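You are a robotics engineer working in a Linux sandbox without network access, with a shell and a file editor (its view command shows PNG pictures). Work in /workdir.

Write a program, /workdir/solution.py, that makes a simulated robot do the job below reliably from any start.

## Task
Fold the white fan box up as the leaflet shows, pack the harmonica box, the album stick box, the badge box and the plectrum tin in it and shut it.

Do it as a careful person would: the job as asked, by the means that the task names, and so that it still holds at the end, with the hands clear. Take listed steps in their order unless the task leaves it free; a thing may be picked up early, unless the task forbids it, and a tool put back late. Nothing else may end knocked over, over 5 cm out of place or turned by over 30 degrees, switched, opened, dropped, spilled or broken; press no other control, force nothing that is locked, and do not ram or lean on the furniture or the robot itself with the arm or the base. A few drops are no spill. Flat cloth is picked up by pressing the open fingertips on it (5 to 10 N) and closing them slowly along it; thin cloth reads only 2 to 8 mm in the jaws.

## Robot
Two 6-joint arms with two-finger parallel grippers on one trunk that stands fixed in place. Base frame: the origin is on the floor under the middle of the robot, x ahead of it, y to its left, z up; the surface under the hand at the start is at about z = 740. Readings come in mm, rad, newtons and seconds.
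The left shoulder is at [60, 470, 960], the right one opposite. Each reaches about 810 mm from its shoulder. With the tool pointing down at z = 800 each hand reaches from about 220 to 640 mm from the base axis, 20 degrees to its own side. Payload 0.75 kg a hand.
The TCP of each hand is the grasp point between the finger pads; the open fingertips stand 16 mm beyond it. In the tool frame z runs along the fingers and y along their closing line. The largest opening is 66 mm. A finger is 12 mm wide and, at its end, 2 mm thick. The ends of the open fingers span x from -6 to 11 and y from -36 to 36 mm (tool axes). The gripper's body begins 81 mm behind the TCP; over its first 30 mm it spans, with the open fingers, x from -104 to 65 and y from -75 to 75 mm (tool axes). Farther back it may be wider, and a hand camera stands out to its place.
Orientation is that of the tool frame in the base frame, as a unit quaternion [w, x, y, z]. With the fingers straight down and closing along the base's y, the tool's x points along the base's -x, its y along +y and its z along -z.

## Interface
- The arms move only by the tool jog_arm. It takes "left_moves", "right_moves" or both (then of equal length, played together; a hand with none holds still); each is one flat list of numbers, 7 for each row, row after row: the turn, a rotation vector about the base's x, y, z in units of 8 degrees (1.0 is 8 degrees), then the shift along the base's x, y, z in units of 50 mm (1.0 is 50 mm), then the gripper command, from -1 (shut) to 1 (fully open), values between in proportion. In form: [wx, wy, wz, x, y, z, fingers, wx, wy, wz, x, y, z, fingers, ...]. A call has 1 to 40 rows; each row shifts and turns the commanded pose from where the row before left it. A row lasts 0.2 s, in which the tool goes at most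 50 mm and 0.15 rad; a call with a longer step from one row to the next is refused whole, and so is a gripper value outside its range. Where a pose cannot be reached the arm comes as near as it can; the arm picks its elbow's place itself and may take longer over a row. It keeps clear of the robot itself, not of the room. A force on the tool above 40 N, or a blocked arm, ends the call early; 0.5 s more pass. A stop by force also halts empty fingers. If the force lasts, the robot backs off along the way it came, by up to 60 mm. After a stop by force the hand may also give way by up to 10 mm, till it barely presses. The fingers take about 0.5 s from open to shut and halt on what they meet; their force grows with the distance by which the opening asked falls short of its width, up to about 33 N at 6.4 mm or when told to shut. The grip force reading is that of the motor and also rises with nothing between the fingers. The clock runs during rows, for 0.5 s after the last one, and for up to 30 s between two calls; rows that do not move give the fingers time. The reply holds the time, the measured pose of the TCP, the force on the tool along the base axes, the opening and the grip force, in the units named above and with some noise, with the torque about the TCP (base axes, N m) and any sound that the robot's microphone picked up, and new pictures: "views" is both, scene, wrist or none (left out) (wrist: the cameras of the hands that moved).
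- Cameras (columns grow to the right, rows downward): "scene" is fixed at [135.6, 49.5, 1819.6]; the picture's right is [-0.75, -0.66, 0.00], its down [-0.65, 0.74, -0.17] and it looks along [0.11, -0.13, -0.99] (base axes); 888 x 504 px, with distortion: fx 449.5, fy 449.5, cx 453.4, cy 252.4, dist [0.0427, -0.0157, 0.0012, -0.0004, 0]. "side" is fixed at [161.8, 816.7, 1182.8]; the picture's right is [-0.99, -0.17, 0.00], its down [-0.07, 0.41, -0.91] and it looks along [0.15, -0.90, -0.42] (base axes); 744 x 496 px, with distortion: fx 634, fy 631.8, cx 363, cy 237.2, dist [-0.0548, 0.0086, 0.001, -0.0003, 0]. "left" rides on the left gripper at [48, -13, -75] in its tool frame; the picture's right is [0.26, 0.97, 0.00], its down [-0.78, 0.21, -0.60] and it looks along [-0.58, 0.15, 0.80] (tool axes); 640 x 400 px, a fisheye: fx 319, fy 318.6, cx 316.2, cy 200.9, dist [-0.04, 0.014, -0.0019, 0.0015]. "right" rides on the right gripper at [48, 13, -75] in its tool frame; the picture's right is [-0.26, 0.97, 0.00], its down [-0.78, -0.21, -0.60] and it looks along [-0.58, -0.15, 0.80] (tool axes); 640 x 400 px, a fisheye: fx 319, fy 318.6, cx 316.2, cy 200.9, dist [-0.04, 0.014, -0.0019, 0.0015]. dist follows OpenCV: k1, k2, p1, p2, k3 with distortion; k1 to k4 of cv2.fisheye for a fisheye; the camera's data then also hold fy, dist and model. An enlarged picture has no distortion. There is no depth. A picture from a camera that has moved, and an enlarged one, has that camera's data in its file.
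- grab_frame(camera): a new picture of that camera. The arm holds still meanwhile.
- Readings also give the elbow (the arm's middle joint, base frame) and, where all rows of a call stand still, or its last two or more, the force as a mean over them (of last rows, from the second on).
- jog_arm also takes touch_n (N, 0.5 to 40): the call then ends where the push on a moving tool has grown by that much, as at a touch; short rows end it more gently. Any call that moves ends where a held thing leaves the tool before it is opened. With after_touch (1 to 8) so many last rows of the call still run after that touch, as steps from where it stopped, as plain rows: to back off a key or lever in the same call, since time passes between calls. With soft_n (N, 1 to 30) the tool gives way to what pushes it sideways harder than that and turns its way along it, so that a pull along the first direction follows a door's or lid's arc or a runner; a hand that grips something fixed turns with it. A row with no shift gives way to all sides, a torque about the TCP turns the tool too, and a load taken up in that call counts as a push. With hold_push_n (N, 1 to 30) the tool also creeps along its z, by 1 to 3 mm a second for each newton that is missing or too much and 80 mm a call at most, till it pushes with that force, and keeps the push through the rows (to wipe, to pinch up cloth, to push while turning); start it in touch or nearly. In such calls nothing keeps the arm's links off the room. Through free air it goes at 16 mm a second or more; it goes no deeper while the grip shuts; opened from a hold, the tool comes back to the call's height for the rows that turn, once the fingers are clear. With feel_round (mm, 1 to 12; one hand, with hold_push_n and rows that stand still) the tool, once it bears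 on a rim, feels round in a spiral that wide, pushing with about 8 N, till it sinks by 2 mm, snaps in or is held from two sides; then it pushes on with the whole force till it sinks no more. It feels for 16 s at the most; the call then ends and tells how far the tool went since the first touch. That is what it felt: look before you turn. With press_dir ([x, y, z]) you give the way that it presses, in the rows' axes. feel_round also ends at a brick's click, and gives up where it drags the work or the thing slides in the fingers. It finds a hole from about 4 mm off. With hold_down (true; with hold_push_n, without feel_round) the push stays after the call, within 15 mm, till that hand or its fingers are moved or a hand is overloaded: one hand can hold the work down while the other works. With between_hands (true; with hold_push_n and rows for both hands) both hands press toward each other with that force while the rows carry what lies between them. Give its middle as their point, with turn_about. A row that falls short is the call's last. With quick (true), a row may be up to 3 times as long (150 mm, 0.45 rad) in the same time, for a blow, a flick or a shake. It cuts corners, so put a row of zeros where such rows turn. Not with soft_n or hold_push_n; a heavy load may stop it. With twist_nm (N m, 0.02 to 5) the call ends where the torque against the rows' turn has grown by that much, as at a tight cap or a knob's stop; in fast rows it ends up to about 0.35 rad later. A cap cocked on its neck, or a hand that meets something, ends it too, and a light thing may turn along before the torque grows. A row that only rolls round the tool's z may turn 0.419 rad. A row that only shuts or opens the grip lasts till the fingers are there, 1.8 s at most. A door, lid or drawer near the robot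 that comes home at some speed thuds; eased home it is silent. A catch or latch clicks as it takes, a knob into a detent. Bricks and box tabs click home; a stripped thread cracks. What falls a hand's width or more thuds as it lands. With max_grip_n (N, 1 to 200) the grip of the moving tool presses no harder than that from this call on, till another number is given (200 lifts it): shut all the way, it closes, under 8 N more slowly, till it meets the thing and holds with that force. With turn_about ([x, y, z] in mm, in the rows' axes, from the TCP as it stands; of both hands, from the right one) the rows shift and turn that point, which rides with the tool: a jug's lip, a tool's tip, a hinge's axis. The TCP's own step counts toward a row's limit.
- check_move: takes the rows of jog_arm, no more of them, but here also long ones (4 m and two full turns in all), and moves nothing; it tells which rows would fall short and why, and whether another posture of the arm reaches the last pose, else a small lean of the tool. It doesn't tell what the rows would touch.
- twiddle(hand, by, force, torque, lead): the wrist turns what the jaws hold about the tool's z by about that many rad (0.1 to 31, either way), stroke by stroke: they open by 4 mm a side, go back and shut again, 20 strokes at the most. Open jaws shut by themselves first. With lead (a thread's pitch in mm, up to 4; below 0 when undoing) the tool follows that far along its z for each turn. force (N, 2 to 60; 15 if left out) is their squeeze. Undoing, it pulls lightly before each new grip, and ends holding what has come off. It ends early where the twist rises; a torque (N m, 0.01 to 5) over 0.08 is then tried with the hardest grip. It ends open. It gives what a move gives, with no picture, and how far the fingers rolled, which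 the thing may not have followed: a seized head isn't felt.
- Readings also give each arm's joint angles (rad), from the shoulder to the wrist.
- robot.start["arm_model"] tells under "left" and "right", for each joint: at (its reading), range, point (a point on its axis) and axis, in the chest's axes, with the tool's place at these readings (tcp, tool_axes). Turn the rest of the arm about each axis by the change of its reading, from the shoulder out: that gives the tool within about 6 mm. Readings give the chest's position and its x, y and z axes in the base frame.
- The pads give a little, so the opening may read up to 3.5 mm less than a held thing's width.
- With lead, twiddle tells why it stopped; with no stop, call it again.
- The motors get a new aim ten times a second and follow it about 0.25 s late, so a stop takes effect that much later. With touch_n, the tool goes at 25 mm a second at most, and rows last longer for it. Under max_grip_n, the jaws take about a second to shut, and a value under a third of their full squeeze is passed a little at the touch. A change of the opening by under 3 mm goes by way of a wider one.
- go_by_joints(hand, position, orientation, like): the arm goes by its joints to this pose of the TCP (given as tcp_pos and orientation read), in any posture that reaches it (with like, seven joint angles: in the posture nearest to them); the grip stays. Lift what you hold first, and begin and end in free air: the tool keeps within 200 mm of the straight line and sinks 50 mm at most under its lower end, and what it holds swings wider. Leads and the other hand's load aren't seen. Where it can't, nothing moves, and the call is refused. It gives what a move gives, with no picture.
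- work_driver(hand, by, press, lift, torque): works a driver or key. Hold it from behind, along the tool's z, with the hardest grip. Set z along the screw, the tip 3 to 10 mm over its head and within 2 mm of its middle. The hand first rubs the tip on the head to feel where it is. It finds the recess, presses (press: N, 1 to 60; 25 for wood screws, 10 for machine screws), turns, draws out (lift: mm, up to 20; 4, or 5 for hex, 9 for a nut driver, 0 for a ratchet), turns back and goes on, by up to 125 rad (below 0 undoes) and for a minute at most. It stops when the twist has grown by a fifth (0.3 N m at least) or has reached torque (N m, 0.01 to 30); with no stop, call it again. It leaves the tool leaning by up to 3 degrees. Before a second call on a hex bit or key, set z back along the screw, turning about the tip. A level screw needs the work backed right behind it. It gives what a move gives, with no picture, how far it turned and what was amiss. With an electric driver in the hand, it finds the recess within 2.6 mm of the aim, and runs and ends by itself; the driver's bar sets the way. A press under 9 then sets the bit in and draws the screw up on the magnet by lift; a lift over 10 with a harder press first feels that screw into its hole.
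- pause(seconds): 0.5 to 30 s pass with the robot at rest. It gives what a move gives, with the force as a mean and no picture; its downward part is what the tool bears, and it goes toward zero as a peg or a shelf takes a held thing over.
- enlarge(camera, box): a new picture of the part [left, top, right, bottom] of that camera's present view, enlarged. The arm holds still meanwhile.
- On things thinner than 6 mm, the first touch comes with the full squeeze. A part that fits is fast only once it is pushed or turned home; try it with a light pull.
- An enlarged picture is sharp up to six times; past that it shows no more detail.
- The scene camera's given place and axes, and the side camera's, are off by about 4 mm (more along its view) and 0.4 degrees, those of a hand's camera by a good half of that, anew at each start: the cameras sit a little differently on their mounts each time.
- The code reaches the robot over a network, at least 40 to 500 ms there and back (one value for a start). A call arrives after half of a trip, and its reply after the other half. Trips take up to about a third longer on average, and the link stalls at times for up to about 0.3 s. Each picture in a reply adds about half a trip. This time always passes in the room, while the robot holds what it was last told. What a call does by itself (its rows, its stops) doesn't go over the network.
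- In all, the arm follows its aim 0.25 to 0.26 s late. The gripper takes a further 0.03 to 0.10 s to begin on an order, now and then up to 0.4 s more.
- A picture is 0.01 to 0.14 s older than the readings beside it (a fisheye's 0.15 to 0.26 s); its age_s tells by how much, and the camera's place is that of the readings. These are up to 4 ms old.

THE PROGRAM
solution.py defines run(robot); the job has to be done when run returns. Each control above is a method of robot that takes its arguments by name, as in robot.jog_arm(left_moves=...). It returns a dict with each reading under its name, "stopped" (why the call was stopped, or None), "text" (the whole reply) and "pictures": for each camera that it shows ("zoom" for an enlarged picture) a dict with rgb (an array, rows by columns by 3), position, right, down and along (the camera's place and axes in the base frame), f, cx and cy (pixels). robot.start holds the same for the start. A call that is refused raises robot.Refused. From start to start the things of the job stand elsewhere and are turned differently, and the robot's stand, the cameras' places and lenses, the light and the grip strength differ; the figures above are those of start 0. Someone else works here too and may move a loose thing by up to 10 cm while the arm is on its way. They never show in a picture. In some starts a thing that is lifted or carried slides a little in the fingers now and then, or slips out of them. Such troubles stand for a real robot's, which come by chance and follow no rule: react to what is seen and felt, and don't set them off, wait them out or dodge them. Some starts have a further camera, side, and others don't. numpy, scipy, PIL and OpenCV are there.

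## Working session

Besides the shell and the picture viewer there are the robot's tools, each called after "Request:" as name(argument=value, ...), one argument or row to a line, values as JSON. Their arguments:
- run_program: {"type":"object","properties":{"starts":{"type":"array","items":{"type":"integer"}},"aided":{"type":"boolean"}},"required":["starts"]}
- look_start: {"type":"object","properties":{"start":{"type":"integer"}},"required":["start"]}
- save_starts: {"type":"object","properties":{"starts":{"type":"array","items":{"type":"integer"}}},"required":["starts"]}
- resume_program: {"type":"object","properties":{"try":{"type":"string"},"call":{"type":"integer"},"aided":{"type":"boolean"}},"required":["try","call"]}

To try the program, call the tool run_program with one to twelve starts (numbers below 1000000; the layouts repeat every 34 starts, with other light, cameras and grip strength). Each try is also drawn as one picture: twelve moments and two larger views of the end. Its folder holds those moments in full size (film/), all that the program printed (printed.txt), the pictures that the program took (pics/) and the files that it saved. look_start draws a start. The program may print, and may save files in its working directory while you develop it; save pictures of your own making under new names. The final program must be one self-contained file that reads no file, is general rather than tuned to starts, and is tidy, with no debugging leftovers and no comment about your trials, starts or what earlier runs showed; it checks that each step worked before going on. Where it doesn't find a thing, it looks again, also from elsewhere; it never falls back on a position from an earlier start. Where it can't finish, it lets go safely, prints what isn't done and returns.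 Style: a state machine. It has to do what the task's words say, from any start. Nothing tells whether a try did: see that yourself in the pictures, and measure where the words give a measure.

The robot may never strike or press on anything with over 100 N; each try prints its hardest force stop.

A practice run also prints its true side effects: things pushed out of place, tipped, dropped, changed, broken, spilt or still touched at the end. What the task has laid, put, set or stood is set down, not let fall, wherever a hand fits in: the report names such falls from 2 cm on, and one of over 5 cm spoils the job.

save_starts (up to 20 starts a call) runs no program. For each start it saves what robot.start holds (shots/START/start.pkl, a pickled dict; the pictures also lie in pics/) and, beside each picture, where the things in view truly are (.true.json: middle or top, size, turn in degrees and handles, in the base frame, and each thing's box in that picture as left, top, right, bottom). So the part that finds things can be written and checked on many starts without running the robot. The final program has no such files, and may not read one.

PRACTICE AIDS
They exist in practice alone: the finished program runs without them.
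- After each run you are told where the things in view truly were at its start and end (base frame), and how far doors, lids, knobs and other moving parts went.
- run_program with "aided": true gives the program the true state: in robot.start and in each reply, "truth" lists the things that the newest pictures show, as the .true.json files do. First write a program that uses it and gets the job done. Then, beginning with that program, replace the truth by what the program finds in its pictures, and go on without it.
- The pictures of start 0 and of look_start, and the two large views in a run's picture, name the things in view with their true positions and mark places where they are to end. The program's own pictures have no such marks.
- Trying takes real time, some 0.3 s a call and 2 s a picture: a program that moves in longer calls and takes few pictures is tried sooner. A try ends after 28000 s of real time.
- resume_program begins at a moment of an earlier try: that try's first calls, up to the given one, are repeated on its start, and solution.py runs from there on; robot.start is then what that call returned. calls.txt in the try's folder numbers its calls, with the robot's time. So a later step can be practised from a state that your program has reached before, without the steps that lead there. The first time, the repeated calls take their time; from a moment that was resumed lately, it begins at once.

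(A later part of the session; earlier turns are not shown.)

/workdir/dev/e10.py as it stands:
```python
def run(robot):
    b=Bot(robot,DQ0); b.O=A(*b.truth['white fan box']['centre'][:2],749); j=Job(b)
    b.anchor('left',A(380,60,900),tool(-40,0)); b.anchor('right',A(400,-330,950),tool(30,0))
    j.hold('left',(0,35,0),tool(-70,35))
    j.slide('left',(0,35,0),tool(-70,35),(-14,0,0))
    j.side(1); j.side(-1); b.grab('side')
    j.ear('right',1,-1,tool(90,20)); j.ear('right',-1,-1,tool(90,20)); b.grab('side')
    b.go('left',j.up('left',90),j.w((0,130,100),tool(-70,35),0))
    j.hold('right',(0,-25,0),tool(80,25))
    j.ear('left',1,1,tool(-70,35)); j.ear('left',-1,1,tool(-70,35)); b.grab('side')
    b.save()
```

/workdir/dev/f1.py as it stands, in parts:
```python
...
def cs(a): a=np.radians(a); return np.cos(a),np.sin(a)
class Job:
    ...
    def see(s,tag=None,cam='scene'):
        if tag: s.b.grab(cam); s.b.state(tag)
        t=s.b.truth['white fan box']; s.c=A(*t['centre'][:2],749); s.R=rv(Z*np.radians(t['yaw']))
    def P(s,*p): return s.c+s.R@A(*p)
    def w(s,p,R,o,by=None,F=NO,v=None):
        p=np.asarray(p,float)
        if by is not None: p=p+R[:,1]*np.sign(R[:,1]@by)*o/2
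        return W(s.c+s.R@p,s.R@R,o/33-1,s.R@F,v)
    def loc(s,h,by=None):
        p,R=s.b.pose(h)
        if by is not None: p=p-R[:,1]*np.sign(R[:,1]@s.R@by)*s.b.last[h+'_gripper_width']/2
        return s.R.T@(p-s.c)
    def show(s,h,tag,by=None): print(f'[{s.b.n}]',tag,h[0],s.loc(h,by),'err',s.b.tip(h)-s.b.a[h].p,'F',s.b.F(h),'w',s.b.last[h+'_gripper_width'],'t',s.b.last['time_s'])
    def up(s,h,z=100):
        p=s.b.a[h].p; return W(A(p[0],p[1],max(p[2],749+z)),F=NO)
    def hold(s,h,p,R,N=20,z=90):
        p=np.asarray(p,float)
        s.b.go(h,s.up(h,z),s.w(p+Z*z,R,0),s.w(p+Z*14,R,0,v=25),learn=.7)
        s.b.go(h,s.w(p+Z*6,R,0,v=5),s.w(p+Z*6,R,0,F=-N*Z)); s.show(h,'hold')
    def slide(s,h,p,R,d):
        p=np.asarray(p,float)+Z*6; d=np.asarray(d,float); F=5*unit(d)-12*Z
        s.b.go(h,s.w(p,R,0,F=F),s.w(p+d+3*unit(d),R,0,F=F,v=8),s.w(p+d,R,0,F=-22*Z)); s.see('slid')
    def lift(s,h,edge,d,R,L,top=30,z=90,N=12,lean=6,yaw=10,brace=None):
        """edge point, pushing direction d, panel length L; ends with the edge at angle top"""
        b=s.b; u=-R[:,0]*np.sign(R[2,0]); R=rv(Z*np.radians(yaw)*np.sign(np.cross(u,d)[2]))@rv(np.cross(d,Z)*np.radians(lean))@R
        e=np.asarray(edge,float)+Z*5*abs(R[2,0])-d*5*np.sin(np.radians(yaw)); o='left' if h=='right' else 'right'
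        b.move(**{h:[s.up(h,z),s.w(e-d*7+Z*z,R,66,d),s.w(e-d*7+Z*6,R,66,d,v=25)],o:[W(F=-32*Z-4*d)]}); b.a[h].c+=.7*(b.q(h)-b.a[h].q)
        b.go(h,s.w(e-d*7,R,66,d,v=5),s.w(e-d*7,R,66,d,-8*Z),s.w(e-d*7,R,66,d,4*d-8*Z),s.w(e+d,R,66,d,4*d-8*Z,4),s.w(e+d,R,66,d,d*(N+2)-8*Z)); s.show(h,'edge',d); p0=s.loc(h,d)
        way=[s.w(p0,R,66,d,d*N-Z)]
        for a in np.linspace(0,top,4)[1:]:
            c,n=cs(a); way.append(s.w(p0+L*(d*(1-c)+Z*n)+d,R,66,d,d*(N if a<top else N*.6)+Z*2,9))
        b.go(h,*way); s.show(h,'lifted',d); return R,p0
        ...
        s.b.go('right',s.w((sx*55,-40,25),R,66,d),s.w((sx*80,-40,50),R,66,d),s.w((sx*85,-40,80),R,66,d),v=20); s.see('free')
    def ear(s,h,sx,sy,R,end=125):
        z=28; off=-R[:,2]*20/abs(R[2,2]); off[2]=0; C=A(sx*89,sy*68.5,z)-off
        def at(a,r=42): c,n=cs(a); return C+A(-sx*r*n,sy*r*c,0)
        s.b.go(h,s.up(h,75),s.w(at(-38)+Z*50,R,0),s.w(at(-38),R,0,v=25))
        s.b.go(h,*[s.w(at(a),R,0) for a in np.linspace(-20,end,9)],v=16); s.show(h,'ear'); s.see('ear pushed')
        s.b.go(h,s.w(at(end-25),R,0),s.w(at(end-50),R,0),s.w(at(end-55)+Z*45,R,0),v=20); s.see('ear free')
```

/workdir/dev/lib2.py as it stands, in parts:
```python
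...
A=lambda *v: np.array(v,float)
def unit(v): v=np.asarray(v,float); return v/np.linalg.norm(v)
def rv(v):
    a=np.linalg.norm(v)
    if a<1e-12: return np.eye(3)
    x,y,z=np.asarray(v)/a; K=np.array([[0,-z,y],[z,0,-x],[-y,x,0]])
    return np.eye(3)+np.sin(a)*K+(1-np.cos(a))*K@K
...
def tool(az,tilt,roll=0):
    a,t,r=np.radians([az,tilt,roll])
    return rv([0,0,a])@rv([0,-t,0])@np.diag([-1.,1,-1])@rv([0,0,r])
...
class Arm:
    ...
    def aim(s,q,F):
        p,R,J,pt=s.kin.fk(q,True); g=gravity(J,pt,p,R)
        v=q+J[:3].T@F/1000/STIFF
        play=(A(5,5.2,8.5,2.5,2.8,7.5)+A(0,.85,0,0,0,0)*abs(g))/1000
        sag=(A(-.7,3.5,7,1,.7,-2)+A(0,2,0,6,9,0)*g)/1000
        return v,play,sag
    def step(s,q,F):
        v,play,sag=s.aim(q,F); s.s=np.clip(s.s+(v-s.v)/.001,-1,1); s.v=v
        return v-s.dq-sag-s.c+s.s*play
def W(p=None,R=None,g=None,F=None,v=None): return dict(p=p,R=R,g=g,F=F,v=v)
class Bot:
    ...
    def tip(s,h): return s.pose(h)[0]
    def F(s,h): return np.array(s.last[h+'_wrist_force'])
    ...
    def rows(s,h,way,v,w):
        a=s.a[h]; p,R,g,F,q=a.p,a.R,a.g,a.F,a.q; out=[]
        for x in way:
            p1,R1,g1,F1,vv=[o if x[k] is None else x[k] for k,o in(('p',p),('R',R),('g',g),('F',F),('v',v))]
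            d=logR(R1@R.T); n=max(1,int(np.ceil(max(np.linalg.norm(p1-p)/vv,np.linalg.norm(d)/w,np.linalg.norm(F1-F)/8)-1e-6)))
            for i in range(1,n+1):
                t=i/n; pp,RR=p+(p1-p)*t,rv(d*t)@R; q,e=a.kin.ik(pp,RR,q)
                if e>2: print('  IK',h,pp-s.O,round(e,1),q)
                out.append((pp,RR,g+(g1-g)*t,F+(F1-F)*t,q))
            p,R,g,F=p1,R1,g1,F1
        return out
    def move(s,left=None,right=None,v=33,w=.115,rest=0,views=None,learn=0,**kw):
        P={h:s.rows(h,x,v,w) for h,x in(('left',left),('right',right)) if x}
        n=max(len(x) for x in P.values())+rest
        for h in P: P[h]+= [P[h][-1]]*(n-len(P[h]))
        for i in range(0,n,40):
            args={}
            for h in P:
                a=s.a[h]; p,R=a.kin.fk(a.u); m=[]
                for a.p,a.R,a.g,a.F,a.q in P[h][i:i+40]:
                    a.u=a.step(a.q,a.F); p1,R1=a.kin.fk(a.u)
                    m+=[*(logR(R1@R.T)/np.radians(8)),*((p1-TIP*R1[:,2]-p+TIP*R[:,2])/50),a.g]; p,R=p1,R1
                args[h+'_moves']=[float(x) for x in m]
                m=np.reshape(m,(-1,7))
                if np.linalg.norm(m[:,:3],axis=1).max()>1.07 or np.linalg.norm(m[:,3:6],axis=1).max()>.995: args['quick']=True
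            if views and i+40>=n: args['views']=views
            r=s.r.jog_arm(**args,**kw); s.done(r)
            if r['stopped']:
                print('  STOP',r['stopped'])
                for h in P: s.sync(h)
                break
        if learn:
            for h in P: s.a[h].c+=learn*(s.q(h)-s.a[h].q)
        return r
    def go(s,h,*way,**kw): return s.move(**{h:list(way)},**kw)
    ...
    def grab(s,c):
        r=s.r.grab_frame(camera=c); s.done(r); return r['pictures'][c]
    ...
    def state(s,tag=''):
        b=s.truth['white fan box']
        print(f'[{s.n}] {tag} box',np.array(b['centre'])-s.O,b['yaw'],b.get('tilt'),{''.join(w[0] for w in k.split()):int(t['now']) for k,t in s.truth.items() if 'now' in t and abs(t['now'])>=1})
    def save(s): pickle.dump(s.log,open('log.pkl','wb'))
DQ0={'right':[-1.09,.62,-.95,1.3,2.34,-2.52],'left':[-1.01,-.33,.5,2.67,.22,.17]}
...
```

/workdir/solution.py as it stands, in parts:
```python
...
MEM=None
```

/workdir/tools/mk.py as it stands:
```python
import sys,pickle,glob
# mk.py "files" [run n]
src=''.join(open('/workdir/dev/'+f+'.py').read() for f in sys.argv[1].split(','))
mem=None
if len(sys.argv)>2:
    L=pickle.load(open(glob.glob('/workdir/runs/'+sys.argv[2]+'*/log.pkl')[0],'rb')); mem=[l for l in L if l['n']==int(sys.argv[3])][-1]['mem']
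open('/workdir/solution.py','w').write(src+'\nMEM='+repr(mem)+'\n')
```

```bash
cd /workdir
python3 - <<'E'
s=open('dev/lib2.py').read()
s=s.replace('''        return v,play,sag
    def step(s,q,F):
        v,play,sag=s.aim(q,F); s.s=np.clip(s.s+(v-s.v)/.001,-1,1); s.v=v
''','''        return v,play,sag,J
    def step(s,q,F,firm=None):
        v,play,sag,J=s.aim(q,F)
        s.s=np.clip(s.s+(v-s.v)/.001 if firm is None else np.sign(J[:3].T@firm)+(q-s.q)/.002,-1,1); s.v=v; s.q=q
''')
s=s.replace("def W(p=None,R=None,g=None,F=None,v=None): return dict(p=p,R=R,g=g,F=F,v=v)","def W(p=None,R=None,g=None,F=None,v=None,firm=None): return dict(p=p,R=R,g=g,F=F,v=v,firm=firm)")
s=s.replace("out.append((pp,RR,g+(g1-g)*t,F+(F1-F)*t,q))","out.append((pp,RR,g+(g1-g)*t,F+(F1-F)*t,q,x['firm']))")
s=s.replace('''                for a.p,a.R,a.g,a.F,a.q in P[h][i:i+40]:
                    a.u=a.step(a.q,a.F);''','''                for a.p,a.R,a.g,a.F,q,firm in P[h][i:i+40]:
                    a.u=a.step(q,a.F,firm);''')
open('dev/lib2.py','w').write(s)
s=open('dev/f1.py').read()
s=s.replace("def w(s,p,R,o,by=None,F=NO,v=None):","def w(s,p,R,o,by=None,F=NO,v=None,firm=None):").replace("s.R@F,v)","s.R@F,v,None if firm is None else s.R@firm)")
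i=s.index('    def lift('); k=s.index('    def ear(')
s=s[:i]+'''    def poker(s,d,R,lean=10,yaw=10):
        z=R[:,2]/abs(R[2,2]); z=unit(z-d*(z@d)+d*np.tan(np.radians(lean))); u=-z+d*(z@d); u[2]=0
        y=rv(Z*np.radians(yaw)*np.sign(np.cross(u,d)[2]))@d*np.sign(R[:,1]@d); x=unit(np.cross(rv(np.cross(y,Z)*np.sign(y@d)*np.radians(lean))@y,z))
        return np.array([x,np.cross(z,x),z]).T
    def touch(s,h,edge,d,R,N):
        b=s.b; x=R[:,0]*np.sign(R[2,0]); e=np.asarray(edge,float)+5.5*x
        b.go(h,s.w(e-d*7+Z*5,R,66,d,v=25),learn=.7)
        b.go(h,s.w(e-d*7,R,66,d,v=5),s.w(e-d*7,R,66,d,-8*Z),s.w(e-d*7,R,66,d,4*d-8*Z),s.w(e+d,R,66,d,4*d-8*Z,4),s.w(e+d,R,66,d,d*N-8*Z,firm=d)); s.show(h,'edge',d)
        return s.loc(h,d)
    def arc(s,p0,d,R,L,angles,N,V,v=8):
        way=[s.w(p0,R,66,d,d*N-Z,firm=d)]
        for a in angles:
            c,n=cs(a); way.append(s.w(p0+L*(d*(1-c)+Z*n),R,66,d,N*(d*c-Z*n)+V*(.43*a+6.8)/12*(d*n+Z*c),v,firm=d))
        return way
    def lift(s,h,edge,d,R,L,V=2.3,top=45,z=90,N=12):
        b=s.b; R=s.poker(d,R); e=np.asarray(edge,float); o='left' if h=='right' else 'right'
        b.move(**{h:[s.up(h,z),s.w(e-d*7+Z*z,R,66,d),s.w(e-d*7+Z*25,R,66,d)],o:[W(F=-32*Z-4*d)]})
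        for k in range(4):
            p0=s.touch(h,e,d,R,N); b.go(h,*s.arc(p0,d,R,L,[15],N,V),views='scene'); s.show(h,'primed',d); b.state()
            p=s.loc(h,d); ok=(p-p0)@d<7
            b.go(h,s.w(p+Z*(0 if ok else 6),R,66,d),s.w(p0-d*8+Z*(p-p0)[2],R,66,d,v=8))
            if ok: break
        p0=s.touch(h,e,d,R,9); b.go(h,*s.arc(p0,d,R,L,np.linspace(0,top,5)[1:],9,V),views='scene'); s.show(h,'lifted',d); b.state(); return R,p0
    def over(s,h,hinge,d,R,L,end=180,r=38,V=2.3):
        b=s.b; H=np.asarray(hinge,float); way=[]; z0=5*abs(R[2,0])
        for a in np.arange(60,end+1,15):
            c,n=cs(a)
            p=H-d*(L*c+1.5*n)+Z*min(L*n-4,r) if a<90 else H-d*(r*c+1.5*n)+Z*(1.5+r*n-4.5*c*(a>90)*(a-90)/90+z0)
            way.append(s.w(p,R,66,d,V*2*(d*n+Z*c),v=14))
            if a in(90,135,180): b.go(h,*way,views='scene'); way=[]; s.show(h,f'over {a}',d); b.state()
    def side(s,sx):
        d=-sx*X; R,p0=s.lift('right',(sx*139.4,-40,0),d,tool(90,12),51)
        s.over('right',(sx*89,-40,0),d,R,51)
        s.b.go('right',s.w((sx*55,-40,25),R,66,d),s.w((sx*80,-40,50),R,66,d),s.w((sx*85,-40,80),R,66,d),v=20); s.see('free')
'''+s[k:]
open('dev/f1.py','w').write(s)
E
cat dev/lib2.py dev/f1.py > /tmp/t.py; cat >> /tmp/t.py <<'E'
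np.set_printoptions(precision=3)
for d in (X,-X):
    R=Job.poker(None,d,tool(90,12)); print(R); x=R[:,0]*np.sign(R[2,0]); print('low corner dir',-x,(-x)@d, 'lean',np.degrees(np.arctan(R[:,2]@d/-R[2,2])))
E
python3 /tmp/t.py
```

```text
[[ 0.201 -0.965  0.17 ]
 [-0.965 -0.164  0.205]
 [-0.17  -0.205 -0.964]]
low corner dir [ 0.201 -0.965 -0.17 ] 0.20052338643404904 lean 10.0
[[-0.201 -0.965 -0.17 ]
 [-0.965  0.164  0.205]
 [-0.17   0.205 -0.964]]
low corner dir [-0.201 -0.965 -0.17 ] 0.20052338643404904 lean 10.0
```

```bash
cd /workdir; python3 tools/mk.py lib2,f1,e10
```

```text
(no output)
```

Request:
run_program(
  starts=[0],
  aided=true,
)

```text
start 0: the program ran to its end; ended at 87 s after 58 calls; force stops 0; side effects: fan box is still touched; picture: runs/027_start0/film.png
truly, at the start (base frame, mm): white fan box middle [412.0, -129.0, 750.0], turned 0.0 degrees; harmonica box middle [359.0, 318.0, 760.0], turned 108.0 degrees; white fan box inside top [412.0, -127.0, 752.0], turned 0.0 degrees; album stick box middle [311.0, -363.0, 758.0], turned -176.0 degrees; badge box middle [394.0, -443.0, 758.0], turned -158.0 degrees; plectrum tin middle [282.0, 212.0, 758.0], turned -55.0 degrees; white fan box left lid wing middle [308.0, 64.0, 750.0], turned to 0.0 degrees (shut 90.0, open 0.0); white fan box lid middle [412.0, 61.0, 750.0], turned to 0.0 degrees (shut 90.0, open 0.0); white fan box left back ear middle [298.0, -32.0, 750.0], turned to 0.0 degrees (shut 90.0, open 0.0); white fan box back wall middle [412.0, -31.0, 750.0], turned to -0.0 degrees (shut 90.0, open 0.0); packing project board middle [397.0, -70.0, 744.0], turned -90.0 degrees; white fan box lid flap middle [412.0, 148.0, 750.0], turned to 0.0 degrees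 (shut 90.0, open 0.0); white fan box left side middle [297.0, -129.0, 750.0], turned to 0.0 degrees (shut 90.0, open 0.0); white fan box right lid wing middle [516.0, 64.0, 750.0], turned to 0.0 degrees (shut 90.0, open 0.0); white fan box right back ear middle [526.0, -32.0, 750.0], turned to 0.0 degrees (shut 90.0, open 0.0); white fan box right side middle [527.0, -129.0, 750.0], turned to 0.0 degrees (shut 90.0, open 0.0)
truly, at the end (base frame, mm): white fan box middle [393.0, -121.0, 750.0], turned -1.0 degrees; harmonica box middle [359.0, 318.0, 760.0], turned 108.0 degrees; white fan box inside top [393.0, -119.0, 752.0], turned -1.0 degrees; album stick box middle [311.0, -363.0, 758.0], turned -176.0 degrees; badge box middle [394.0, -443.0, 758.0], turned -158.0 degrees; plectrum tin middle [282.0, 212.0, 758.0], turned -55.0 degrees; white fan box front wall middle [392.0, -218.0, 750.0], turned to 0.0 degrees (shut 90.0, open 0.0); white fan box wall top middle [392.0, -247.0, 751.0], turned to 0.0 degrees (shut 90.0, open 0.0); packing project board middle [397.0, -70.0, 744.0], turned -90.0 degrees; white fan box back wall middle [394.0, -24.0, 750.0], turned to 0.0 degrees (shut 90.0, open 0.0); white fan box left back ear middle [279.0, -23.0, 751.0], turned to 0.3 degrees (shut 90.0, open 0.0); white fan box inner wall middle [391.0, -276.0, 751.0], turned to -0.0 degrees (shut 90.0, open 0.0); white fan box right side middle [508.0, -122.0, 751.0], turned to 0.1 degrees (shut 90.0, open 0.0); white fan box left side middle [278.0, -120.0, 751.0], turned to 0.1 degrees (shut 90.0, open 0.0); white fan box right front ear middle [506.0, -220.0, 751.0], turned to 0.0 degrees (shut 90.0, open 0.0); white fan box left front ear middle [277.0, -217.0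, 751.0], turned to 0.0 degrees (shut 90.0, open 0.0)
truly, parts that move: white fan box left lid wing turns from 90 (shut) to 0 (open) degrees: 0 at the start, 0 to 0 on the way, 0 at the end; white fan box lid turns from 90 (shut) to 0 (open) degrees: 0 at the start, -0.4 to 0 on the way, 0 at the end; white fan box left back ear turns from 90 (shut) to 0 (open) degrees: 0 at the start, 0 to 0.3 on the way, 0.3 at the end; white fan box back wall turns from 90 (shut) to 0 (open) degrees: -0 at the start, -0 to 0.4 on the way, 0 at the end; white fan box lid flap turns from 90 (shut) to 0 (open) degrees: 0 at the start, 0 to 0 on the way, 0 at the end; white fan box left side turns from 90 (shut) to 0 (open) degrees: 0 at the start, 0 to 13 on the way, 0.1 at the end; white fan box right lid wing turns from 90 (shut) to 0 (open) degrees: 0 at the start, 0 to 0 on the way, 0 at the end; white fan box right back ear turns from 90 (shut) to 0 (open) degrees: 0 at the start, 0 to 0.7 on the way, 0.7 at the end
.4 -34.9   0.5] err [-0.2 -0.6 -0.6] F [18.8  3.3  9.2] w 65.9 t 15.9
[10] primed r [136.  -37.7  11.8] err [-1.6 -2.6 -2. ] F [15.4  2.1 -2.3] w 65.9 t 17.3
[10]  box [-13.   1.   1.] -1.0 0 {'rs': 12}
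[13] edge r [137.1 -35.1   0.4] err [-2.3 -0.7 -0.4] F [10.2  0.5 10.4] w 65.9 t 21.7
[14] lifted r [ 99.7 -24.6  25.4] err [-22.3   9.4  -9.7] F [ 4.2  1.8 -0.8] w 65.9 t 24.2
[14]  box [-13.   1.   1.] -1.0 0 {}
[15] over 90 r [ 80.  -34.8  36.7] err [-10.4   4.7  -3.2] F [ 3.4  1.1 -1.6] w 65.9 t 25.6
[15]  box [-13.   1.   1.] -1.0 0 {}
[16] over 135 r [ 52.7 -38.9  24.4] err [-10.3   0.7  -5.7] F [ 2.7  2.2 -1.5] w 65.9 t 27.0
[16]  box [-13.   1.   1.] -1.0 0 {}
[17] over 180 r [ 46.5 -42.5   3.2] err [-4.3 -2.6 -3.4] F [-1.3 -0.6  3. ] w 65.8 t 28.4
[17]  box [-13.   1.   1.] -1.0 0 {}
[19] free box [-13.   1.   1.] -1.0 0 {}
[22] edge r [-142.8  -34.7    1.8] err [-3.2 -0.2  0.6] F [-12.7  -1.8   0.3] w 66.0 t 35.8
[23] primed r [-141.1  -35.    13.2] err [ 0.  -0.5 -1.9] F [-10.   -0.1  -5. ] w 66.0 t 37.1
[23]  box [-13.   1.   1.] -1.0 0 {'ls': 13}
[26] edge r [-141.8  -34.5    1.7] err [-2.2 -0.2  0.6] F [-11.5  -0.6   0.6] w 66.0 t 41.4
[27] lifted r [-112.9  -38.    39.3] err [13.8 -4.4  2.1] F [-0.5  0.4 -1.7] w 66.0 t 43.9
[27]  box [-13.   2.   1.] -1.0 0 {}
[28] over 90 r [-83.2 -41.6  41.9] err [ 7.3 -2.1  2. ] F [-1.9 -1.6  1.3] w 66.0 t 45.3
[28]  box [-13.   2.   1.] -1.0 0 {}
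[29] over 135 r [-60.4 -42.6  29.3] err [ 2.7 -2.7 -1.5] F [-2.4 -1.3  0.5] w 66.0 t 46.7
[29]  box [-13.   2.   1.] -1.0 0 {}
[30] over 180 r [-54.5 -42.3   4. ] err [-3.5 -2.  -3.1] F [-2.9 -2.5  3.2] w 66.0 t 48.1
[30]  box [-13.   2.   1.] -1.0 0 {}
[32] free box [-13.   2.   1.] -1.0 0 {}
[35] ear r [ 53.6 -38.4  26.6] err [-1.  -1.3 -1.4] F [-1.7 -2.4  1.1] w 0.0 t 55.5
[36] ear pushed box [-13.   2.   1.] -1.0 0 {}
[38] ear free box [-13.   2.   1.] -1.0 0 {}
[40] ear r [-55.  -37.3  27.6] err [-0.4 -0.1 -0.4] F [-0.8 -2.8  0.6] w 0.0 t 63.0
[41] ear pushed box [-14.   1.   1.] 0.0 0 {}
[43] ear free box [-14.   1.   1.] 0.0 0 {}
[47] hold r [ -2.1 -26.5   5.4] err [-2.1 -1.5 -0.6] F [ 0.3 -1.6 19.4] w 0.0 t 71.8
[49] ear l [59.8 33.7 26.4] err [ 0.4  2.4 -1.6] F [-3.   5.9  0.8] w 0.0 t 76.6
[50] ear pushed box [-19.   8.   1.] -1.0 0 {}
[52] ear free box [-19.   8.   1.] -1.0 0 {}
[54] ear l [-51.1  30.1  27.2] err [-1.3 -1.1 -0.8] F [-0.9  3.1  1.9] w 0.0 t 84.1
[55] ear pushed box [-19.   8.   1.] -1.0 0 {}
[57] ear free box [-19.   8.   1.] -1.0 0 {}
```

```bash
cd /workdir; cat > dev/e14.py <<'E'
def run(robot):
    b=Bot(robot,DQ0,MEM); b.grab('scene'); j=Job(b); h='right'; j.show=lambda *a: None
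    def attempt(sx,yt,lean,yaw,key):
        d=-sx*X; R=j.poker(d,tool(90,yt),lean,yaw); e=A(sx*139.4,-40,0)
        b.go(h,j.w(e-d*7+Z*15,R,66,d))
        p0=j.touch(h,e,d,R,10); b.go(h,*j.arc(p0,d,R,51,[7],10,2.3),j.w(p0+Z*2,R,66,d,5*d,v=3),j.w(p0+Z*2-d*5,R,66,d,v=3),views='scene'); j.see(); a0=b.truth[key]['now']
        p0=j.touch(h,e,d,R,5); b.go(h,*j.arc(p0,d,R,51,[12],3.5,2.3,4),views='scene'); a=b.truth[key]['now']; p=j.loc(h,d)
        print(f'[{b.n}] sx {sx} yt {yt} lean {lean} yaw {yaw}: rest {a0} -> {a}',p-p0,b.F(h),j.c)
        b.go(h,j.w(p+Z*3,R,66,d),j.w(e-d*9+Z*15,R,66,d),j.w(e+d*12+Z*16,R,66,d),j.w(e+d*12+Z*3,R,66,d,v=6),j.w(e+d*12+Z*3,R,66,d,-3*Z),j.w(e+d*12+Z*15,R,66,d))
    for sx,key in((1,'right side'),(-1,'left side')):
        if sx<0: b.go(h,j.up(h,70)); j.slide('left',(0,35,0),tool(-70,35),(18,0,0))
        b.move(left=[W(F=-32*Z+sx*4*X)],right=[j.up(h,70),j.w((sx*148,-40,70),tool(90,14),66,-sx*X)])
        for yt,lean,yaw in((12,14,0),(12,14,10),(12,8,0),(12,8,10),(12,19,0),(3,14,0),(12,19,6)):
            attempt(sx,yt,lean,yaw,key)
    b.save()
E
python3 tools/mk.py lib2,f1,e14 018 6
```

```text
(no output)
```

Request:
resume_program(
  try="018_start0",
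  call=6,
  aided=true,
)

```text
start 0: the program ran to its end; ended at 198 s after 118 calls; force stops 0; side effects: fan box is still touched; picture: runs/028_start0/film.png
truly, at the start (base frame, mm): white fan box middle [412.0, -129.0, 750.0], turned 0.0 degrees; harmonica box middle [359.0, 318.0, 760.0], turned 108.0 degrees; white fan box inside top [412.0, -127.0, 752.0], turned 0.0 degrees; album stick box middle [311.0, -363.0, 758.0], turned -176.0 degrees; badge box middle [394.0, -443.0, 758.0], turned -158.0 degrees; plectrum tin middle [282.0, 212.0, 758.0], turned -55.0 degrees; white fan box left lid wing middle [308.0, 64.0, 750.0], turned to 0.0 degrees (shut 90.0, open 0.0); white fan box lid middle [412.0, 61.0, 750.0], turned to 0.0 degrees (shut 90.0, open 0.0); white fan box left back ear middle [298.0, -32.0, 750.0], turned to 0.0 degrees (shut 90.0, open 0.0); white fan box back wall middle [412.0, -31.0, 750.0], turned to -0.0 degrees (shut 90.0, open 0.0); packing project board middle [397.0, -70.0, 744.0], turned -90.0 degrees; white fan box lid flap middle [412.0, 148.0, 750.0], turned to 0.0 degrees (shut 90.0, open 0.0); white fan box left side middle [297.0, -129.0, 750.0], turned to 0.0 degrees (shut 90.0, open 0.0); white fan box right lid wing middle [516.0, 64.0, 750.0], turned to 0.0 degrees (shut 90.0, open 0.0); white fan box right back ear middle [526.0, -32.0, 750.0], turned to 0.0 degrees (shut 90.0, open 0.0); white fan box right side middle [527.0, -129.0, 750.0], turned to 0.0 degrees (shut 90.0, open 0.0)
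truly, at the end (base frame, mm): white fan box middle [415.0, -129.0, 750.0], turned 0.0 degrees; harmonica box middle [359.0, 318.0, 760.0], turned 108.0 degrees; white fan box inside top [415.0, -127.0, 752.0], turned 0.0 degrees; album stick box middle [311.0, -363.0, 758.0], turned -176.0 degrees; badge box middle [394.0, -443.0, 758.0], turned -158.0 degrees; plectrum tin middle [282.0, 212.0, 758.0], turned -55.0 degrees; packing project board middle [397.0, -69.0, 744.0], turned -90.0 degrees; white fan box back wall middle [414.0, -31.0, 750.0], turned to 0.2 degrees (shut 90.0, open 0.0); white fan box left side middle [300.0, -129.0, 750.0], turned to 0.1 degrees (shut 90.0, open 0.0); white fan box left front ear middle [301.0, -227.0, 751.0], turned to 0.0 degrees (shut 90.0, open 0.0); white fan box front wall middle [415.0, -226.0, 751.0], turned to 0.1 degrees (shut 90.0, open 0.0); white fan box left back ear middle [300.0, -32.0, 751.0], turned to 0.2 degrees (shut 90.0, open 0.0); white fan box right side middle [529.0, -128.0, 751.0], turned to 0.2 degrees (shut 90.0, open 0.0); white fan box right back ear middle [529.0, -31.0, 751.0], turned to 0.6 degrees (shut 90.0, open 0.0); white fan box wall top middle [415.0, -255.0, 751.0], turned to -0.0 degrees (shut 90.0, open 0.0); white fan box lid middle [414.0, 61.0, 751.0], turned to -0.2 degrees (shut 90.0, open 0.0)
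truly, parts that move: white fan box left lid wing turns from 90 (shut) to 0 (open) degrees: 0 at the start, 0 to 0 on the way, 0 at the end; white fan box lid turns from 90 (shut) to 0 (open) degrees: 0 at the start, -0.2 to 0 on the way, -0.2 at the end; white fan box left back ear turns from 90 (shut) to 0 (open) degrees: 0 at the start, 0 to 0.2 on the way, 0.2 at the end; white fan box back wall turns from 90 (shut) to 0 (open) degrees: -0 at the start, -0 to 0.2 on the way, 0.2 at the end; white fan box lid flap turns from 90 (shut) to 0 (open) degrees: 0 at the start, 0 to 0 on the way, 0 at the end; white fan box left side turns from 90 (shut) to 0 (open) degrees: 0 at the start, 0 to 12.8 on the way, 0.1 at the end; white fan box right lid wing turns from 90 (shut) to 0 (open) degrees: 0 at the start, 0 to 0 on the way, 0 at the end; white fan box right back ear turns from 90 (shut) to 0 (open) degrees: 0 at the start, 0 to 0.6 on the way, 0.6 at the end
[15] sx 1 yt 12 lean 14 yaw 0: rest 0.4 -> 9.3 [-1.2 -0.6  8.4] [ 8.9  3.2 -3.2] [ 401. -127.  749.]
[23] sx 1 yt 12 lean 14 yaw 10: rest 1.3 -> 10.7 [-1.3 -0.4  8.7] [ 9.1  2.8 -4.1] [ 401. -127.  749.]
[31] sx 1 yt 12 lean 8 yaw 0: rest 1.0 -> 10.3 [-1.3 -0.3  8.8] [ 8.   2.4 -3.8] [ 401. -127.  749.]
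[39] sx 1 yt 12 lean 8 yaw 10: rest 0.3 -> 0.2 [-2.6  0.2 10.5] [ 3.4  0.8 -0.7] [ 400. -127.  749.]
[47] sx 1 yt 12 lean 19 yaw 0: rest 1.0 -> 9.4 [-0.9 -0.5  7.8] [ 9.6  0.7 -3.2] [ 400. -127.  749.]
[55] sx 1 yt 3 lean 14 yaw 0: rest 0.1 -> 0.7 [-10.    5.2   8.6] [ 2.1  1.6 -0.8] [ 400. -127.  749.]
[63] sx 1 yt 12 lean 19 yaw 6: rest 1.1 -> 10.5 [-1.3 -0.4  8.3] [10.5  3.4 -4.6] [ 400. -127.  749.]
[67] slid box [ 3. -3.  1.] -2.0 0 {}
[75] sx -1 yt 12 lean 14 yaw 0: rest 1.6 -> 11.1 [ 0.6 -0.1  8.6] [-4.6 -0.9 -4.3] [ 415. -131.  749.]
[83] sx -1 yt 12 lean 14 yaw 10: rest 1.6 -> 10.9 [ 0.6 -0.1  8.6] [-4.6 -1.6 -4. ] [ 415. -130.  749.]
[91] sx -1 yt 12 lean 8 yaw 0: rest 1.6 -> 0.7 [10.6  1.4 14.2] [ 0.3 -0.9 -2. ] [ 414. -130.  749.]
[99] sx -1 yt 12 lean 8 yaw 10: rest 1.3 -> 11.5 [0.7 0.3 9.3] [-4.2 -0.6 -5.2] [ 414. -129.  749.]
[107] sx -1 yt 12 lean 19 yaw 0: rest 1.6 -> 12.0 [ 0.9 -0.5  9.5] [-5.4  1.  -3.5] [ 414. -129.  749.]
[115] sx -1 yt 3 lean 14 yaw 0: rest 1.6 -> 11.5 [ 0.8 -0.1  8.9] [-4.7 -2.3 -5.1] [ 414. -129.  749.]
[123] sx -1 yt 12 lean 19 yaw 6: rest 1.6 -> 12.8 [ 0.7 -0.   9.9] [-3.1  0.9 -3.4] [ 415. -129.  749.]
```

```bash
cd /workdir
python3 - <<'E'
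s=open('dev/f1.py').read()
i=s.index('        for k in range(4):'); k=s.index('    def over(')
s=s[:i]+'''        for k in range(4):
            p0=s.touch(h,e,d,R,10); b.go(h,*s.arc(p0,d,R,L,[np.degrees(7/L)],10,V),s.w(p0+Z*4.5,R,66,d,5*d,v=3),s.w(p0+Z*4.5-d*5,R,66,d,v=3),views='scene'); b.state('primed')
            p0=s.touch(h,e,d,R,10); b.go(h,*s.arc(p0,d,R,L,np.linspace(0,top,6)[1:],9,V),views='scene'); s.show(h,'lifted',d); b.state()
            if (b.tip(h)-b.a[h].p)@d<7: break
            b.go(h,s.w(e-d*7+Z*40,R,66,d))
        return R,p0
'''+s[k:]
s=s.replace('def poker(s,d,R,lean=10,yaw=10)','def poker(s,d,R,lean=14,yaw=8)')
open('dev/f1.py','w').write(s)
s=open('dev/e10.py').read()
s=s.replace("j.side(1); j.side(-1);","j.side(1); j.slide('left',(0,35,0),tool(-70,35),(18,0,0)); j.side(-1);")
open('dev/e10.py','w').write(s)
E
python3 tools/mk.py lib2,f1,e10
```

```text
(no output)
```

Request:
run_program(
  starts=[0],
  aided=true,
)

```text
start 0: the program ran to its end; ended at 90 s after 58 calls; force stops 1, the hardest at 43 N; side effects: fan box is still touched; picture: runs/029_start0/film.png
truly, at the start (base frame, mm): white fan box middle [412.0, -129.0, 750.0], turned 0.0 degrees; harmonica box middle [359.0, 318.0, 760.0], turned 108.0 degrees; white fan box inside top [412.0, -127.0, 752.0], turned 0.0 degrees; album stick box middle [311.0, -363.0, 758.0], turned -176.0 degrees; badge box middle [394.0, -443.0, 758.0], turned -158.0 degrees; plectrum tin middle [282.0, 212.0, 758.0], turned -55.0 degrees; white fan box left lid wing middle [308.0, 64.0, 750.0], turned to 0.0 degrees (shut 90.0, open 0.0); white fan box lid middle [412.0, 61.0, 750.0], turned to 0.0 degrees (shut 90.0, open 0.0); white fan box left back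 ear middle [298.0, -32.0, 750.0], turned to 0.0 degrees (shut 90.0, open 0.0); white fan box back wall middle [412.0, -31.0, 750.0], turned to -0.0 degrees (shut 90.0, open 0.0); packing project board middle [397.0, -70.0, 744.0], turned -90.0 degrees; white fan box lid flap middle [412.0, 148.0, 750.0], turned to 0.0 degrees (shut 90.0, open 0.0); white fan box left side middle [297.0, -129.0, 750.0], turned to 0.0 degrees (shut 90.0, open 0.0); white fan box right lid wing middle [516.0, 64.0, 750.0], turned to 0.0 degrees (shut 90.0, open 0.0); white fan box right back ear middle [526.0, -32.0, 750.0], turned to 0.0 degrees (shut 90.0, open 0.0); white fan box right side middle [527.0, -129.0, 750.0], turned to 0.0 degrees (shut 90.0, open 0.0)
truly, at the end (base frame, mm): white fan box middle [337.0, -75.0, 750.0], turned -15.0 degrees; harmonica box middle [359.0, 318.0, 760.0], turned 108.0 degrees; white fan box inside top [337.0, -74.0, 752.0], turned -15.0 degrees; album stick box middle [311.0, -363.0, 758.0], turned -176.0 degrees; badge box middle [394.0, -443.0, 758.0], turned -158.0 degrees; plectrum tin middle [282.0, 212.0, 758.0], turned -55.0 degrees; white fan box front wall middle [312.0, -169.0, 750.0], turned to 0.0 degrees (shut 90.0, open 0.0); white fan box wall top middle [304.0, -197.0, 750.0], turned to -0.0 degrees (shut 90.0, open 0.0); packing project board middle [397.0, -70.0, 744.0], turned -90.0 degrees; white fan box left side middle [245.0, -51.0, 775.0], turned to 77.0 degrees (shut 90.0, open 0.0); white fan box left front ear middle [215.0, -143.0, 774.0], turned to -10.4 degrees (shut 90.0, open 0.0); white fan box right side middle [430.0, -100.0, 775.0], turned to 73.7 degrees (shut 90.0, open 0.0); white fan box inner wall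 middle [297.0, -225.0, 750.0], turned to -0.0 degrees (shut 90.0, open 0.0); white fan box right front ear middle [404.0, -194.0, 775.0], turned to -0.1 degrees (shut 90.0, open 0.0); white fan box back wall middle [361.0, 19.0, 750.0], turned to 0.0 degrees (shut 90.0, open 0.0); white fan box left back ear middle [265.0, 43.0, 774.0], turned to -10.4 degrees (shut 90.0, open 0.0)
truly, parts that move: white fan box left lid wing turns from 90 (shut) to 0 (open) degrees: 0 at the start, 0 to 0 on the way, 0 at the end; white fan box lid turns from 90 (shut) to 0 (open) degrees: 0 at the start, -0.1 to 0 on the way, -0 at the end; white fan box left back ear turns from 90 (shut) to 0 (open) degrees: 0 at the start, -27.9 to 0.2 on the way, -10.4 at the end; white fan box back wall turns from 90 (shut) to 0 (open) degrees: -0 at the start, -0 to 0.2 on the way, 0 at the end; white fan box lid flap turns from 90 (shut) to 0 (open) degrees: 0 at the start, 0 to 0 on the way, 0 at the end; white fan box left side turns from 90 (shut) to 0 (open) degrees: 0 at the start, 0 to 146.9 on the way, 77 at the end; white fan box right lid wing turns from 90 (shut) to 0 (open) degrees: 0 at the start, 0 to 0 on the way, 0 at the end; white fan box right back ear turns from 90 (shut) to 0 (open) degrees: 0 at the start, -10 to 0.5 on the way, -2.1 at the end
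   1.5] w 65.9 t 43.2
[27] lifted r [-122.1  -35.1   38.5] err [ 4.6 -0.1  1. ] F [-6.4  0.5  0.4] w 65.9 t 46.1
[27]  box [ 4. -1.  1.] 0.0 0 {'ls': 52, 'rbe': -2, 'rs': 74, 'rfe': -2}
[28] over 90 r [-90.1 -36.5  41.9] err [0.4 3.7 1.8] F [-5.5 -1.3  0.1] w 65.9 t 47.7
[28]  box [4. 0. 1.] 0.0 0 {'ls': 93, 'rbe': -2, 'rs': 74, 'rfe': -2}
[29] over 135 r [-64.5 -36.8  31.6] err [-1.3  3.4  0.8] F [-4.7  0.1  3.7] w 65.9 t 49.2
[29]  box [4. 0. 1.] 0.0 0 {'ls': 134, 'rbe': -2, 'rs': 74, 'rfe': -2}
   30 ['stopped in row 3 (right hand): the force on the tool passed its limit at 43 N (the readings are from after the stop); the commanded pose is now the measured one']
  STOP stopped in row 3 (right hand): the force on the tool passed its limit at 43 N (the readings are from after the stop); the commanded pose is now the measured one
[30] over 180 r [-57.9 -36.   25.1] err [0. 0. 0.] F [-0.5 -0.9  5.4] w 65.9 t 50.8
[30]  box [5. 0. 1.] 0.0 0 {'lbe': -27, 'ls': 146, 'rbe': -2, 'rs': 74, 'rfe': -2, 'lfe': -27}
[32] free box [7. 1. 1.] 1.0 0 {'lbe': -10, 'ls': 78, 'rbe': -2, 'rs': 74, 'rfe': -2, 'lfe': -10}
[35] ear r [ 53.  -39.4  25.4] err [-1.5 -2.3 -2.6] F [-2.5 -1.5  0.8] w 0.0 t 58.2
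[36] ear pushed box [-42.  45.   1.] -6.0 0 {'lbe': -10, 'ls': 77, 'rbe': -2, 'rs': 76, 'lfe': -10}
[38] ear free box [-77.  55.   1.] -15.0 0 {'lbe': -10, 'ls': 77, 'rbe': -2, 'rs': 74, 'lfe': -10}
   39 ["right hand out of reach, approached as far as the arm can: row 9 (row 9: the arm would meet the robot's body; short by 15.0 mm and 0.017 rad)"]
[40] ear r [-55.  -37.1  65. ] err [-0.4  0.1 37. ] F [-0.8 -3.2  0.5] w 0.0 t 66.4
[41] ear pushed box [-77.  55.   1.] -15.0 0 {'lbe': -10, 'ls': 77, 'rbe': -2, 'rs': 74, 'lfe': -10}
[43] ear free box [-77.  55.   1.] -15.0 0 {'lbe': -10, 'ls': 77, 'rbe': -2, 'rs': 74, 'lfe': -10}
[47] hold r [ -2.1 -38.4   5.7] err [ -5.5 -12.4  -0.3] F [ 2.4  1.4 10.9] w 0.0 t 75.8
[49] ear l [106.7  11.6 108.4] err [ 40.6 -31.2  80.4] F [-3.1  4.1  0.3] w 0.0 t 80.4
[50] ear pushed box [-75.  54.   1.] -15.0 0 {'lbe': -10, 'ls': 77, 'rbe': -2, 'rs': 73, 'lfe': -10}
[52] ear free box [-75.  54.   1.] -15.0 0 {'lbe': -10, 'ls': 77, 'rbe': -2, 'rs': 73, 'lfe': -10}
[54] ear l [ -2.1  10.8 109.6] err [ 40.8 -32.1  81.6] F [-1.6  3.   0.4] w 0.0 t 87.7
[55] ear pushed box [-75.  54.   1.] -15.0 0 {'lbe': -10, 'ls': 77, 'rbe': -2, 'rs': 73, 'lfe': -10}
[57] ear free box [-75.  54.   1.] -15.0 0 {'lbe': -10, 'ls': 77, 'rbe': -2, 'rs': 73, 'lfe': -10}
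```

```bash
cd /workdir; cat $(ls -d runs/* | tail -1)/printed.txt | cut -c1-170 | head -48
```

```text
[4] hold l [-0.2 34.2  8.2] err [-0.2 -0.8  2.2] F [ 3.5 -4.3 19.8] w 0.0 t 7.6
[6] slid box [-11.   2.   1.] 0.0 0 {}
[9] edge r [138.7 -35.    0.2] err [-0.7 -0.5 -1. ] F [13.7  2.3 10. ] w 65.9 t 16.4
[10] primed box [-11.   2.   1.] 0.0 0 {'rs': 1}
[12] edge r [138.5 -34.6   0.5] err [-0.8 -0.1 -0.3] F [13.1  1.1 11. ] w 65.9 t 21.1
[13] lifted r [117.6 -34.   31.7] err [-5.8 -0.  -4.4] F [9.8 0.7 0.6] w 65.9 t 24.0
[13]  box [-12.   2.   1.] -1.0 0 {'rs': 51}
[14] over 90 r [ 87.4 -36.8  39.3] err [-3.1  2.8 -1. ] F [ 6.9  3.6 -1.2] w 65.9 t 25.4
[14]  box [-12.   2.   1.] -1.0 0 {'rs': 91}
[15] over 135 r [ 62.  -39.9  30. ] err [-1.2 -0.2 -0.9] F [ 6.2  3.3 -0.4] w 65.9 t 26.8
[15]  box [-12.   2.   1.] -1.0 0 {'rs': 134}
[16] over 180 r [ 64.7 -39.   22.2] err [13.5  1.  14.2] F [ 3.5  0.7 16.9] w 65.8 t 28.2
[16]  box [-12.   2.   1.] -1.0 0 {'rbe': -10, 'rs': 140, 'rfe': -10}
[18] free box [-12.   2.   1.] -1.0 0 {'rbe': -2, 'rs': 74, 'rfe': -2}
[20] slid box [ 4. -2.  1.] -1.0 0 {'rbe': -2, 'rs': 74, 'rfe': -2}
[23] edge r [-142.3  -34.3    1.8] err [-2.8  0.1  0.7] F [-10.9  -0.7   0.1] w 65.9 t 38.3
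[24] primed box [ 3. -1.  1.] -1.0 0 {'ls': 1, 'rbe': -2, 'rs': 74, 'rfe': -2}
[26] edge r [-141.8  -35.2    1.6] err [-2.4 -0.6  0.5] F [-13.   -2.2   1.5] w 65.9 t 43.2
[27] lifted r [-122.1  -35.1   38.5] err [ 4.6 -0.1  1. ] F [-6.4  0.5  0.4] w 65.9 t 46.1
[27]  box [ 4. -1.  1.] 0.0 0 {'ls': 52, 'rbe': -2, 'rs': 74, 'rfe': -2}
[28] over 90 r [-90.1 -36.5  41.9] err [0.4 3.7 1.8] F [-5.5 -1.3  0.1] w 65.9 t 47.7
[28]  box [4. 0. 1.] 0.0 0 {'ls': 93, 'rbe': -2, 'rs': 74, 'rfe': -2}
[29] over 135 r [-64.5 -36.8  31.6] err [-1.3  3.4  0.8] F [-4.7  0.1  3.7] w 65.9 t 49.2
[29]  box [4. 0. 1.] 0.0 0 {'ls': 134, 'rbe': -2, 'rs': 74, 'rfe': -2}
   30 ['stopped in row 3 (right hand): the force on the tool passed its limit at 43 N (the readings are from after the stop); the commanded pose is now the measured one']
  STOP stopped in row 3 (right hand): the force on the tool passed its limit at 43 N (the readings are from after the stop); the commanded pose is now the measured one
[30] over 180 r [-57.9 -36.   25.1] err [0. 0. 0.] F [-0.5 -0.9  5.4] w 65.9 t 50.8
[30]  box [5. 0. 1.] 0.0 0 {'lbe': -27, 'ls': 146, 'rbe': -2, 'rs': 74, 'rfe': -2, 'lfe': -27}
[32] free box [7. 1. 1.] 1.0 0 {'lbe': -10, 'ls': 78, 'rbe': -2, 'rs': 74, 'rfe': -2, 'lfe': -10}
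[35] ear r [ 53.  -39.4  25.4] err [-1.5 -2.3 -2.6] F [-2.5 -1.5  0.8] w 0.0 t 58.2
[36] ear pushed box [-42.  45.   1.] -6.0 0 {'lbe': -10, 'ls': 77, 'rbe': -2, 'rs': 76, 'lfe': -10}
[38] ear free box [-77.  55.   1.] -15.0 0 {'lbe': -10, 'ls': 77, 'rbe': -2, 'rs': 74, 'lfe': -10}
   39 ["right hand out of reach, approached as far as the arm can: row 9 (row 9: the arm would meet the robot's body; short by 15.0 mm and 0.017 rad)"]
[40] ear r [-55.  -37.1  65. ] err [-0.4  0.1 37. ] F [-0.8 -3.2  0.5] w 0.0 t 66.4
[41] ear pushed box [-77.  55.   1.] -15.0 0 {'lbe': -10, 'ls': 77, 'rbe': -2, 'rs': 74, 'lfe': -10}
[43] ear free box [-77.  55.   1.] -15.0 0 {'lbe': -10, 'ls': 77, 'rbe': -2, 'rs': 74, 'lfe': -10}
[47] hold r [ -2.1 -38.4   5.7] err [ -5.5 -12.4  -0.3] F [ 2.4  1.4 10.9] w 0.0 t 75.8
[49] ear l [106.7  11.6 108.4] err [ 40.6 -31.2  80.4] F [-3.1  4.1  0.3] w 0.0 t 80.4
[50] ear pushed box [-75.  54.   1.] -15.0 0 {'lbe': -10, 'ls': 77, 'rbe': -2, 'rs': 73, 'lfe': -10}
[52] ear free box [-75.  54.   1.] -15.0 0 {'lbe': -10, 'ls': 77, 'rbe': -2, 'rs': 73, 'lfe': -10}
[54] ear l [ -2.1  10.8 109.6] err [ 40.8 -32.1  81.6] F [-1.6  3.   0.4] w 0.0 t 87.7
[55] ear pushed box [-75.  54.   1.] -15.0 0 {'lbe': -10, 'ls': 77, 'rbe': -2, 'rs': 73, 'lfe': -10}
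[57] ear free box [-75.  54.   1.] -15.0 0 {'lbe': -10, 'ls': 77, 'rbe': -2, 'rs': 73, 'lfe': -10}
```

```bash
cd /workdir
python3 - <<'E'
s=open('dev/f1.py').read()
s=s.replace("def over(s,h,hinge,d,R,L,end=180,","def over(s,h,hinge,d,R,L,end=135,")
s=s.replace("C=A(sx*89,sy*68.5,z)-off","C=A(sx*98,sy*68.5,z)-off")
s+='''    def jaws(s,T,L,R0,x=0,F=NO,v=None):
        """fingertips T (toward -Y) and L given as (Y,z)"""
        d=np.subtract(L,T); R=rv(X*np.arctan2(d[1],d[0]))@R0
        return s.w(A(x,*(np.add(T,L)/2)),R,min(66,np.linalg.norm(d)),F=F,v=v)
    def step(s,h,tag,*way,by=None,cam='scene',**kw):
        s.b.go(h,*way,views=cam,**kw); s.show(h,tag,by); s.b.state(tag)
'''
open('dev/f1.py','w').write(s)
E
cat > dev/e15.py <<'E'
def run(robot):
    b=Bot(robot,DQ0,MEM); b.grab('scene'); j=Job(b); d=X; R=j.poker(d,tool(90,12))
    b.go('right',j.w((-80,-40,50),R,66,d),j.w((-85,-40,80),R,66,d),v=20); j.see('free')
    b.go('left',W(F=-22*Z))
    j.ear('right',-1,-1,tool(90,20)); j.ear('right',1,-1,tool(90,20)); b.grab('side')
    j.hold('right',(0,-25,0),tool(80,25))
    b.go('left',W(F=NO),j.up('left',90),j.w((0,130,100),tool(-70,35),0)); j.see('swap')
    j.ear('left',1,1,tool(-70,35)); j.ear('left',-1,1,tool(-70,35)); b.grab('side')
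    j.hold('left',(0,40,0),tool(-70,40))
    b.go('right',W(F=NO),j.up('right',90),j.w((0,-150,100),tool(40,10),66)); j.see('swap'); b.grab('side')
    R,p0=j.lift('right',(0,-178.2,0),Y,tool(0,10),107,V=1.4,top=22)
    for y,z,o in((-150,58,55),(-120,72,45),(-90,82,40),(-70,86,35),(-55,82,30),(-42,72,30),(-33,60,30),(-30,50,30)):
        j.step('right',(y,z),j.w((0,y,z),R,o,Y,v=12),by=Y)
    b.grab('side')
    j.step('right','free',j.w((0,-45,78),R,30,Y,v=12),j.w((0,-90,100),R,40,Y),j.w((0,-150,110),R,50,Y),by=Y); b.grab('side')
    b.save()
E
python3 tools/mk.py lib2,f1,e15 029 29
```

```text
(no output)
```

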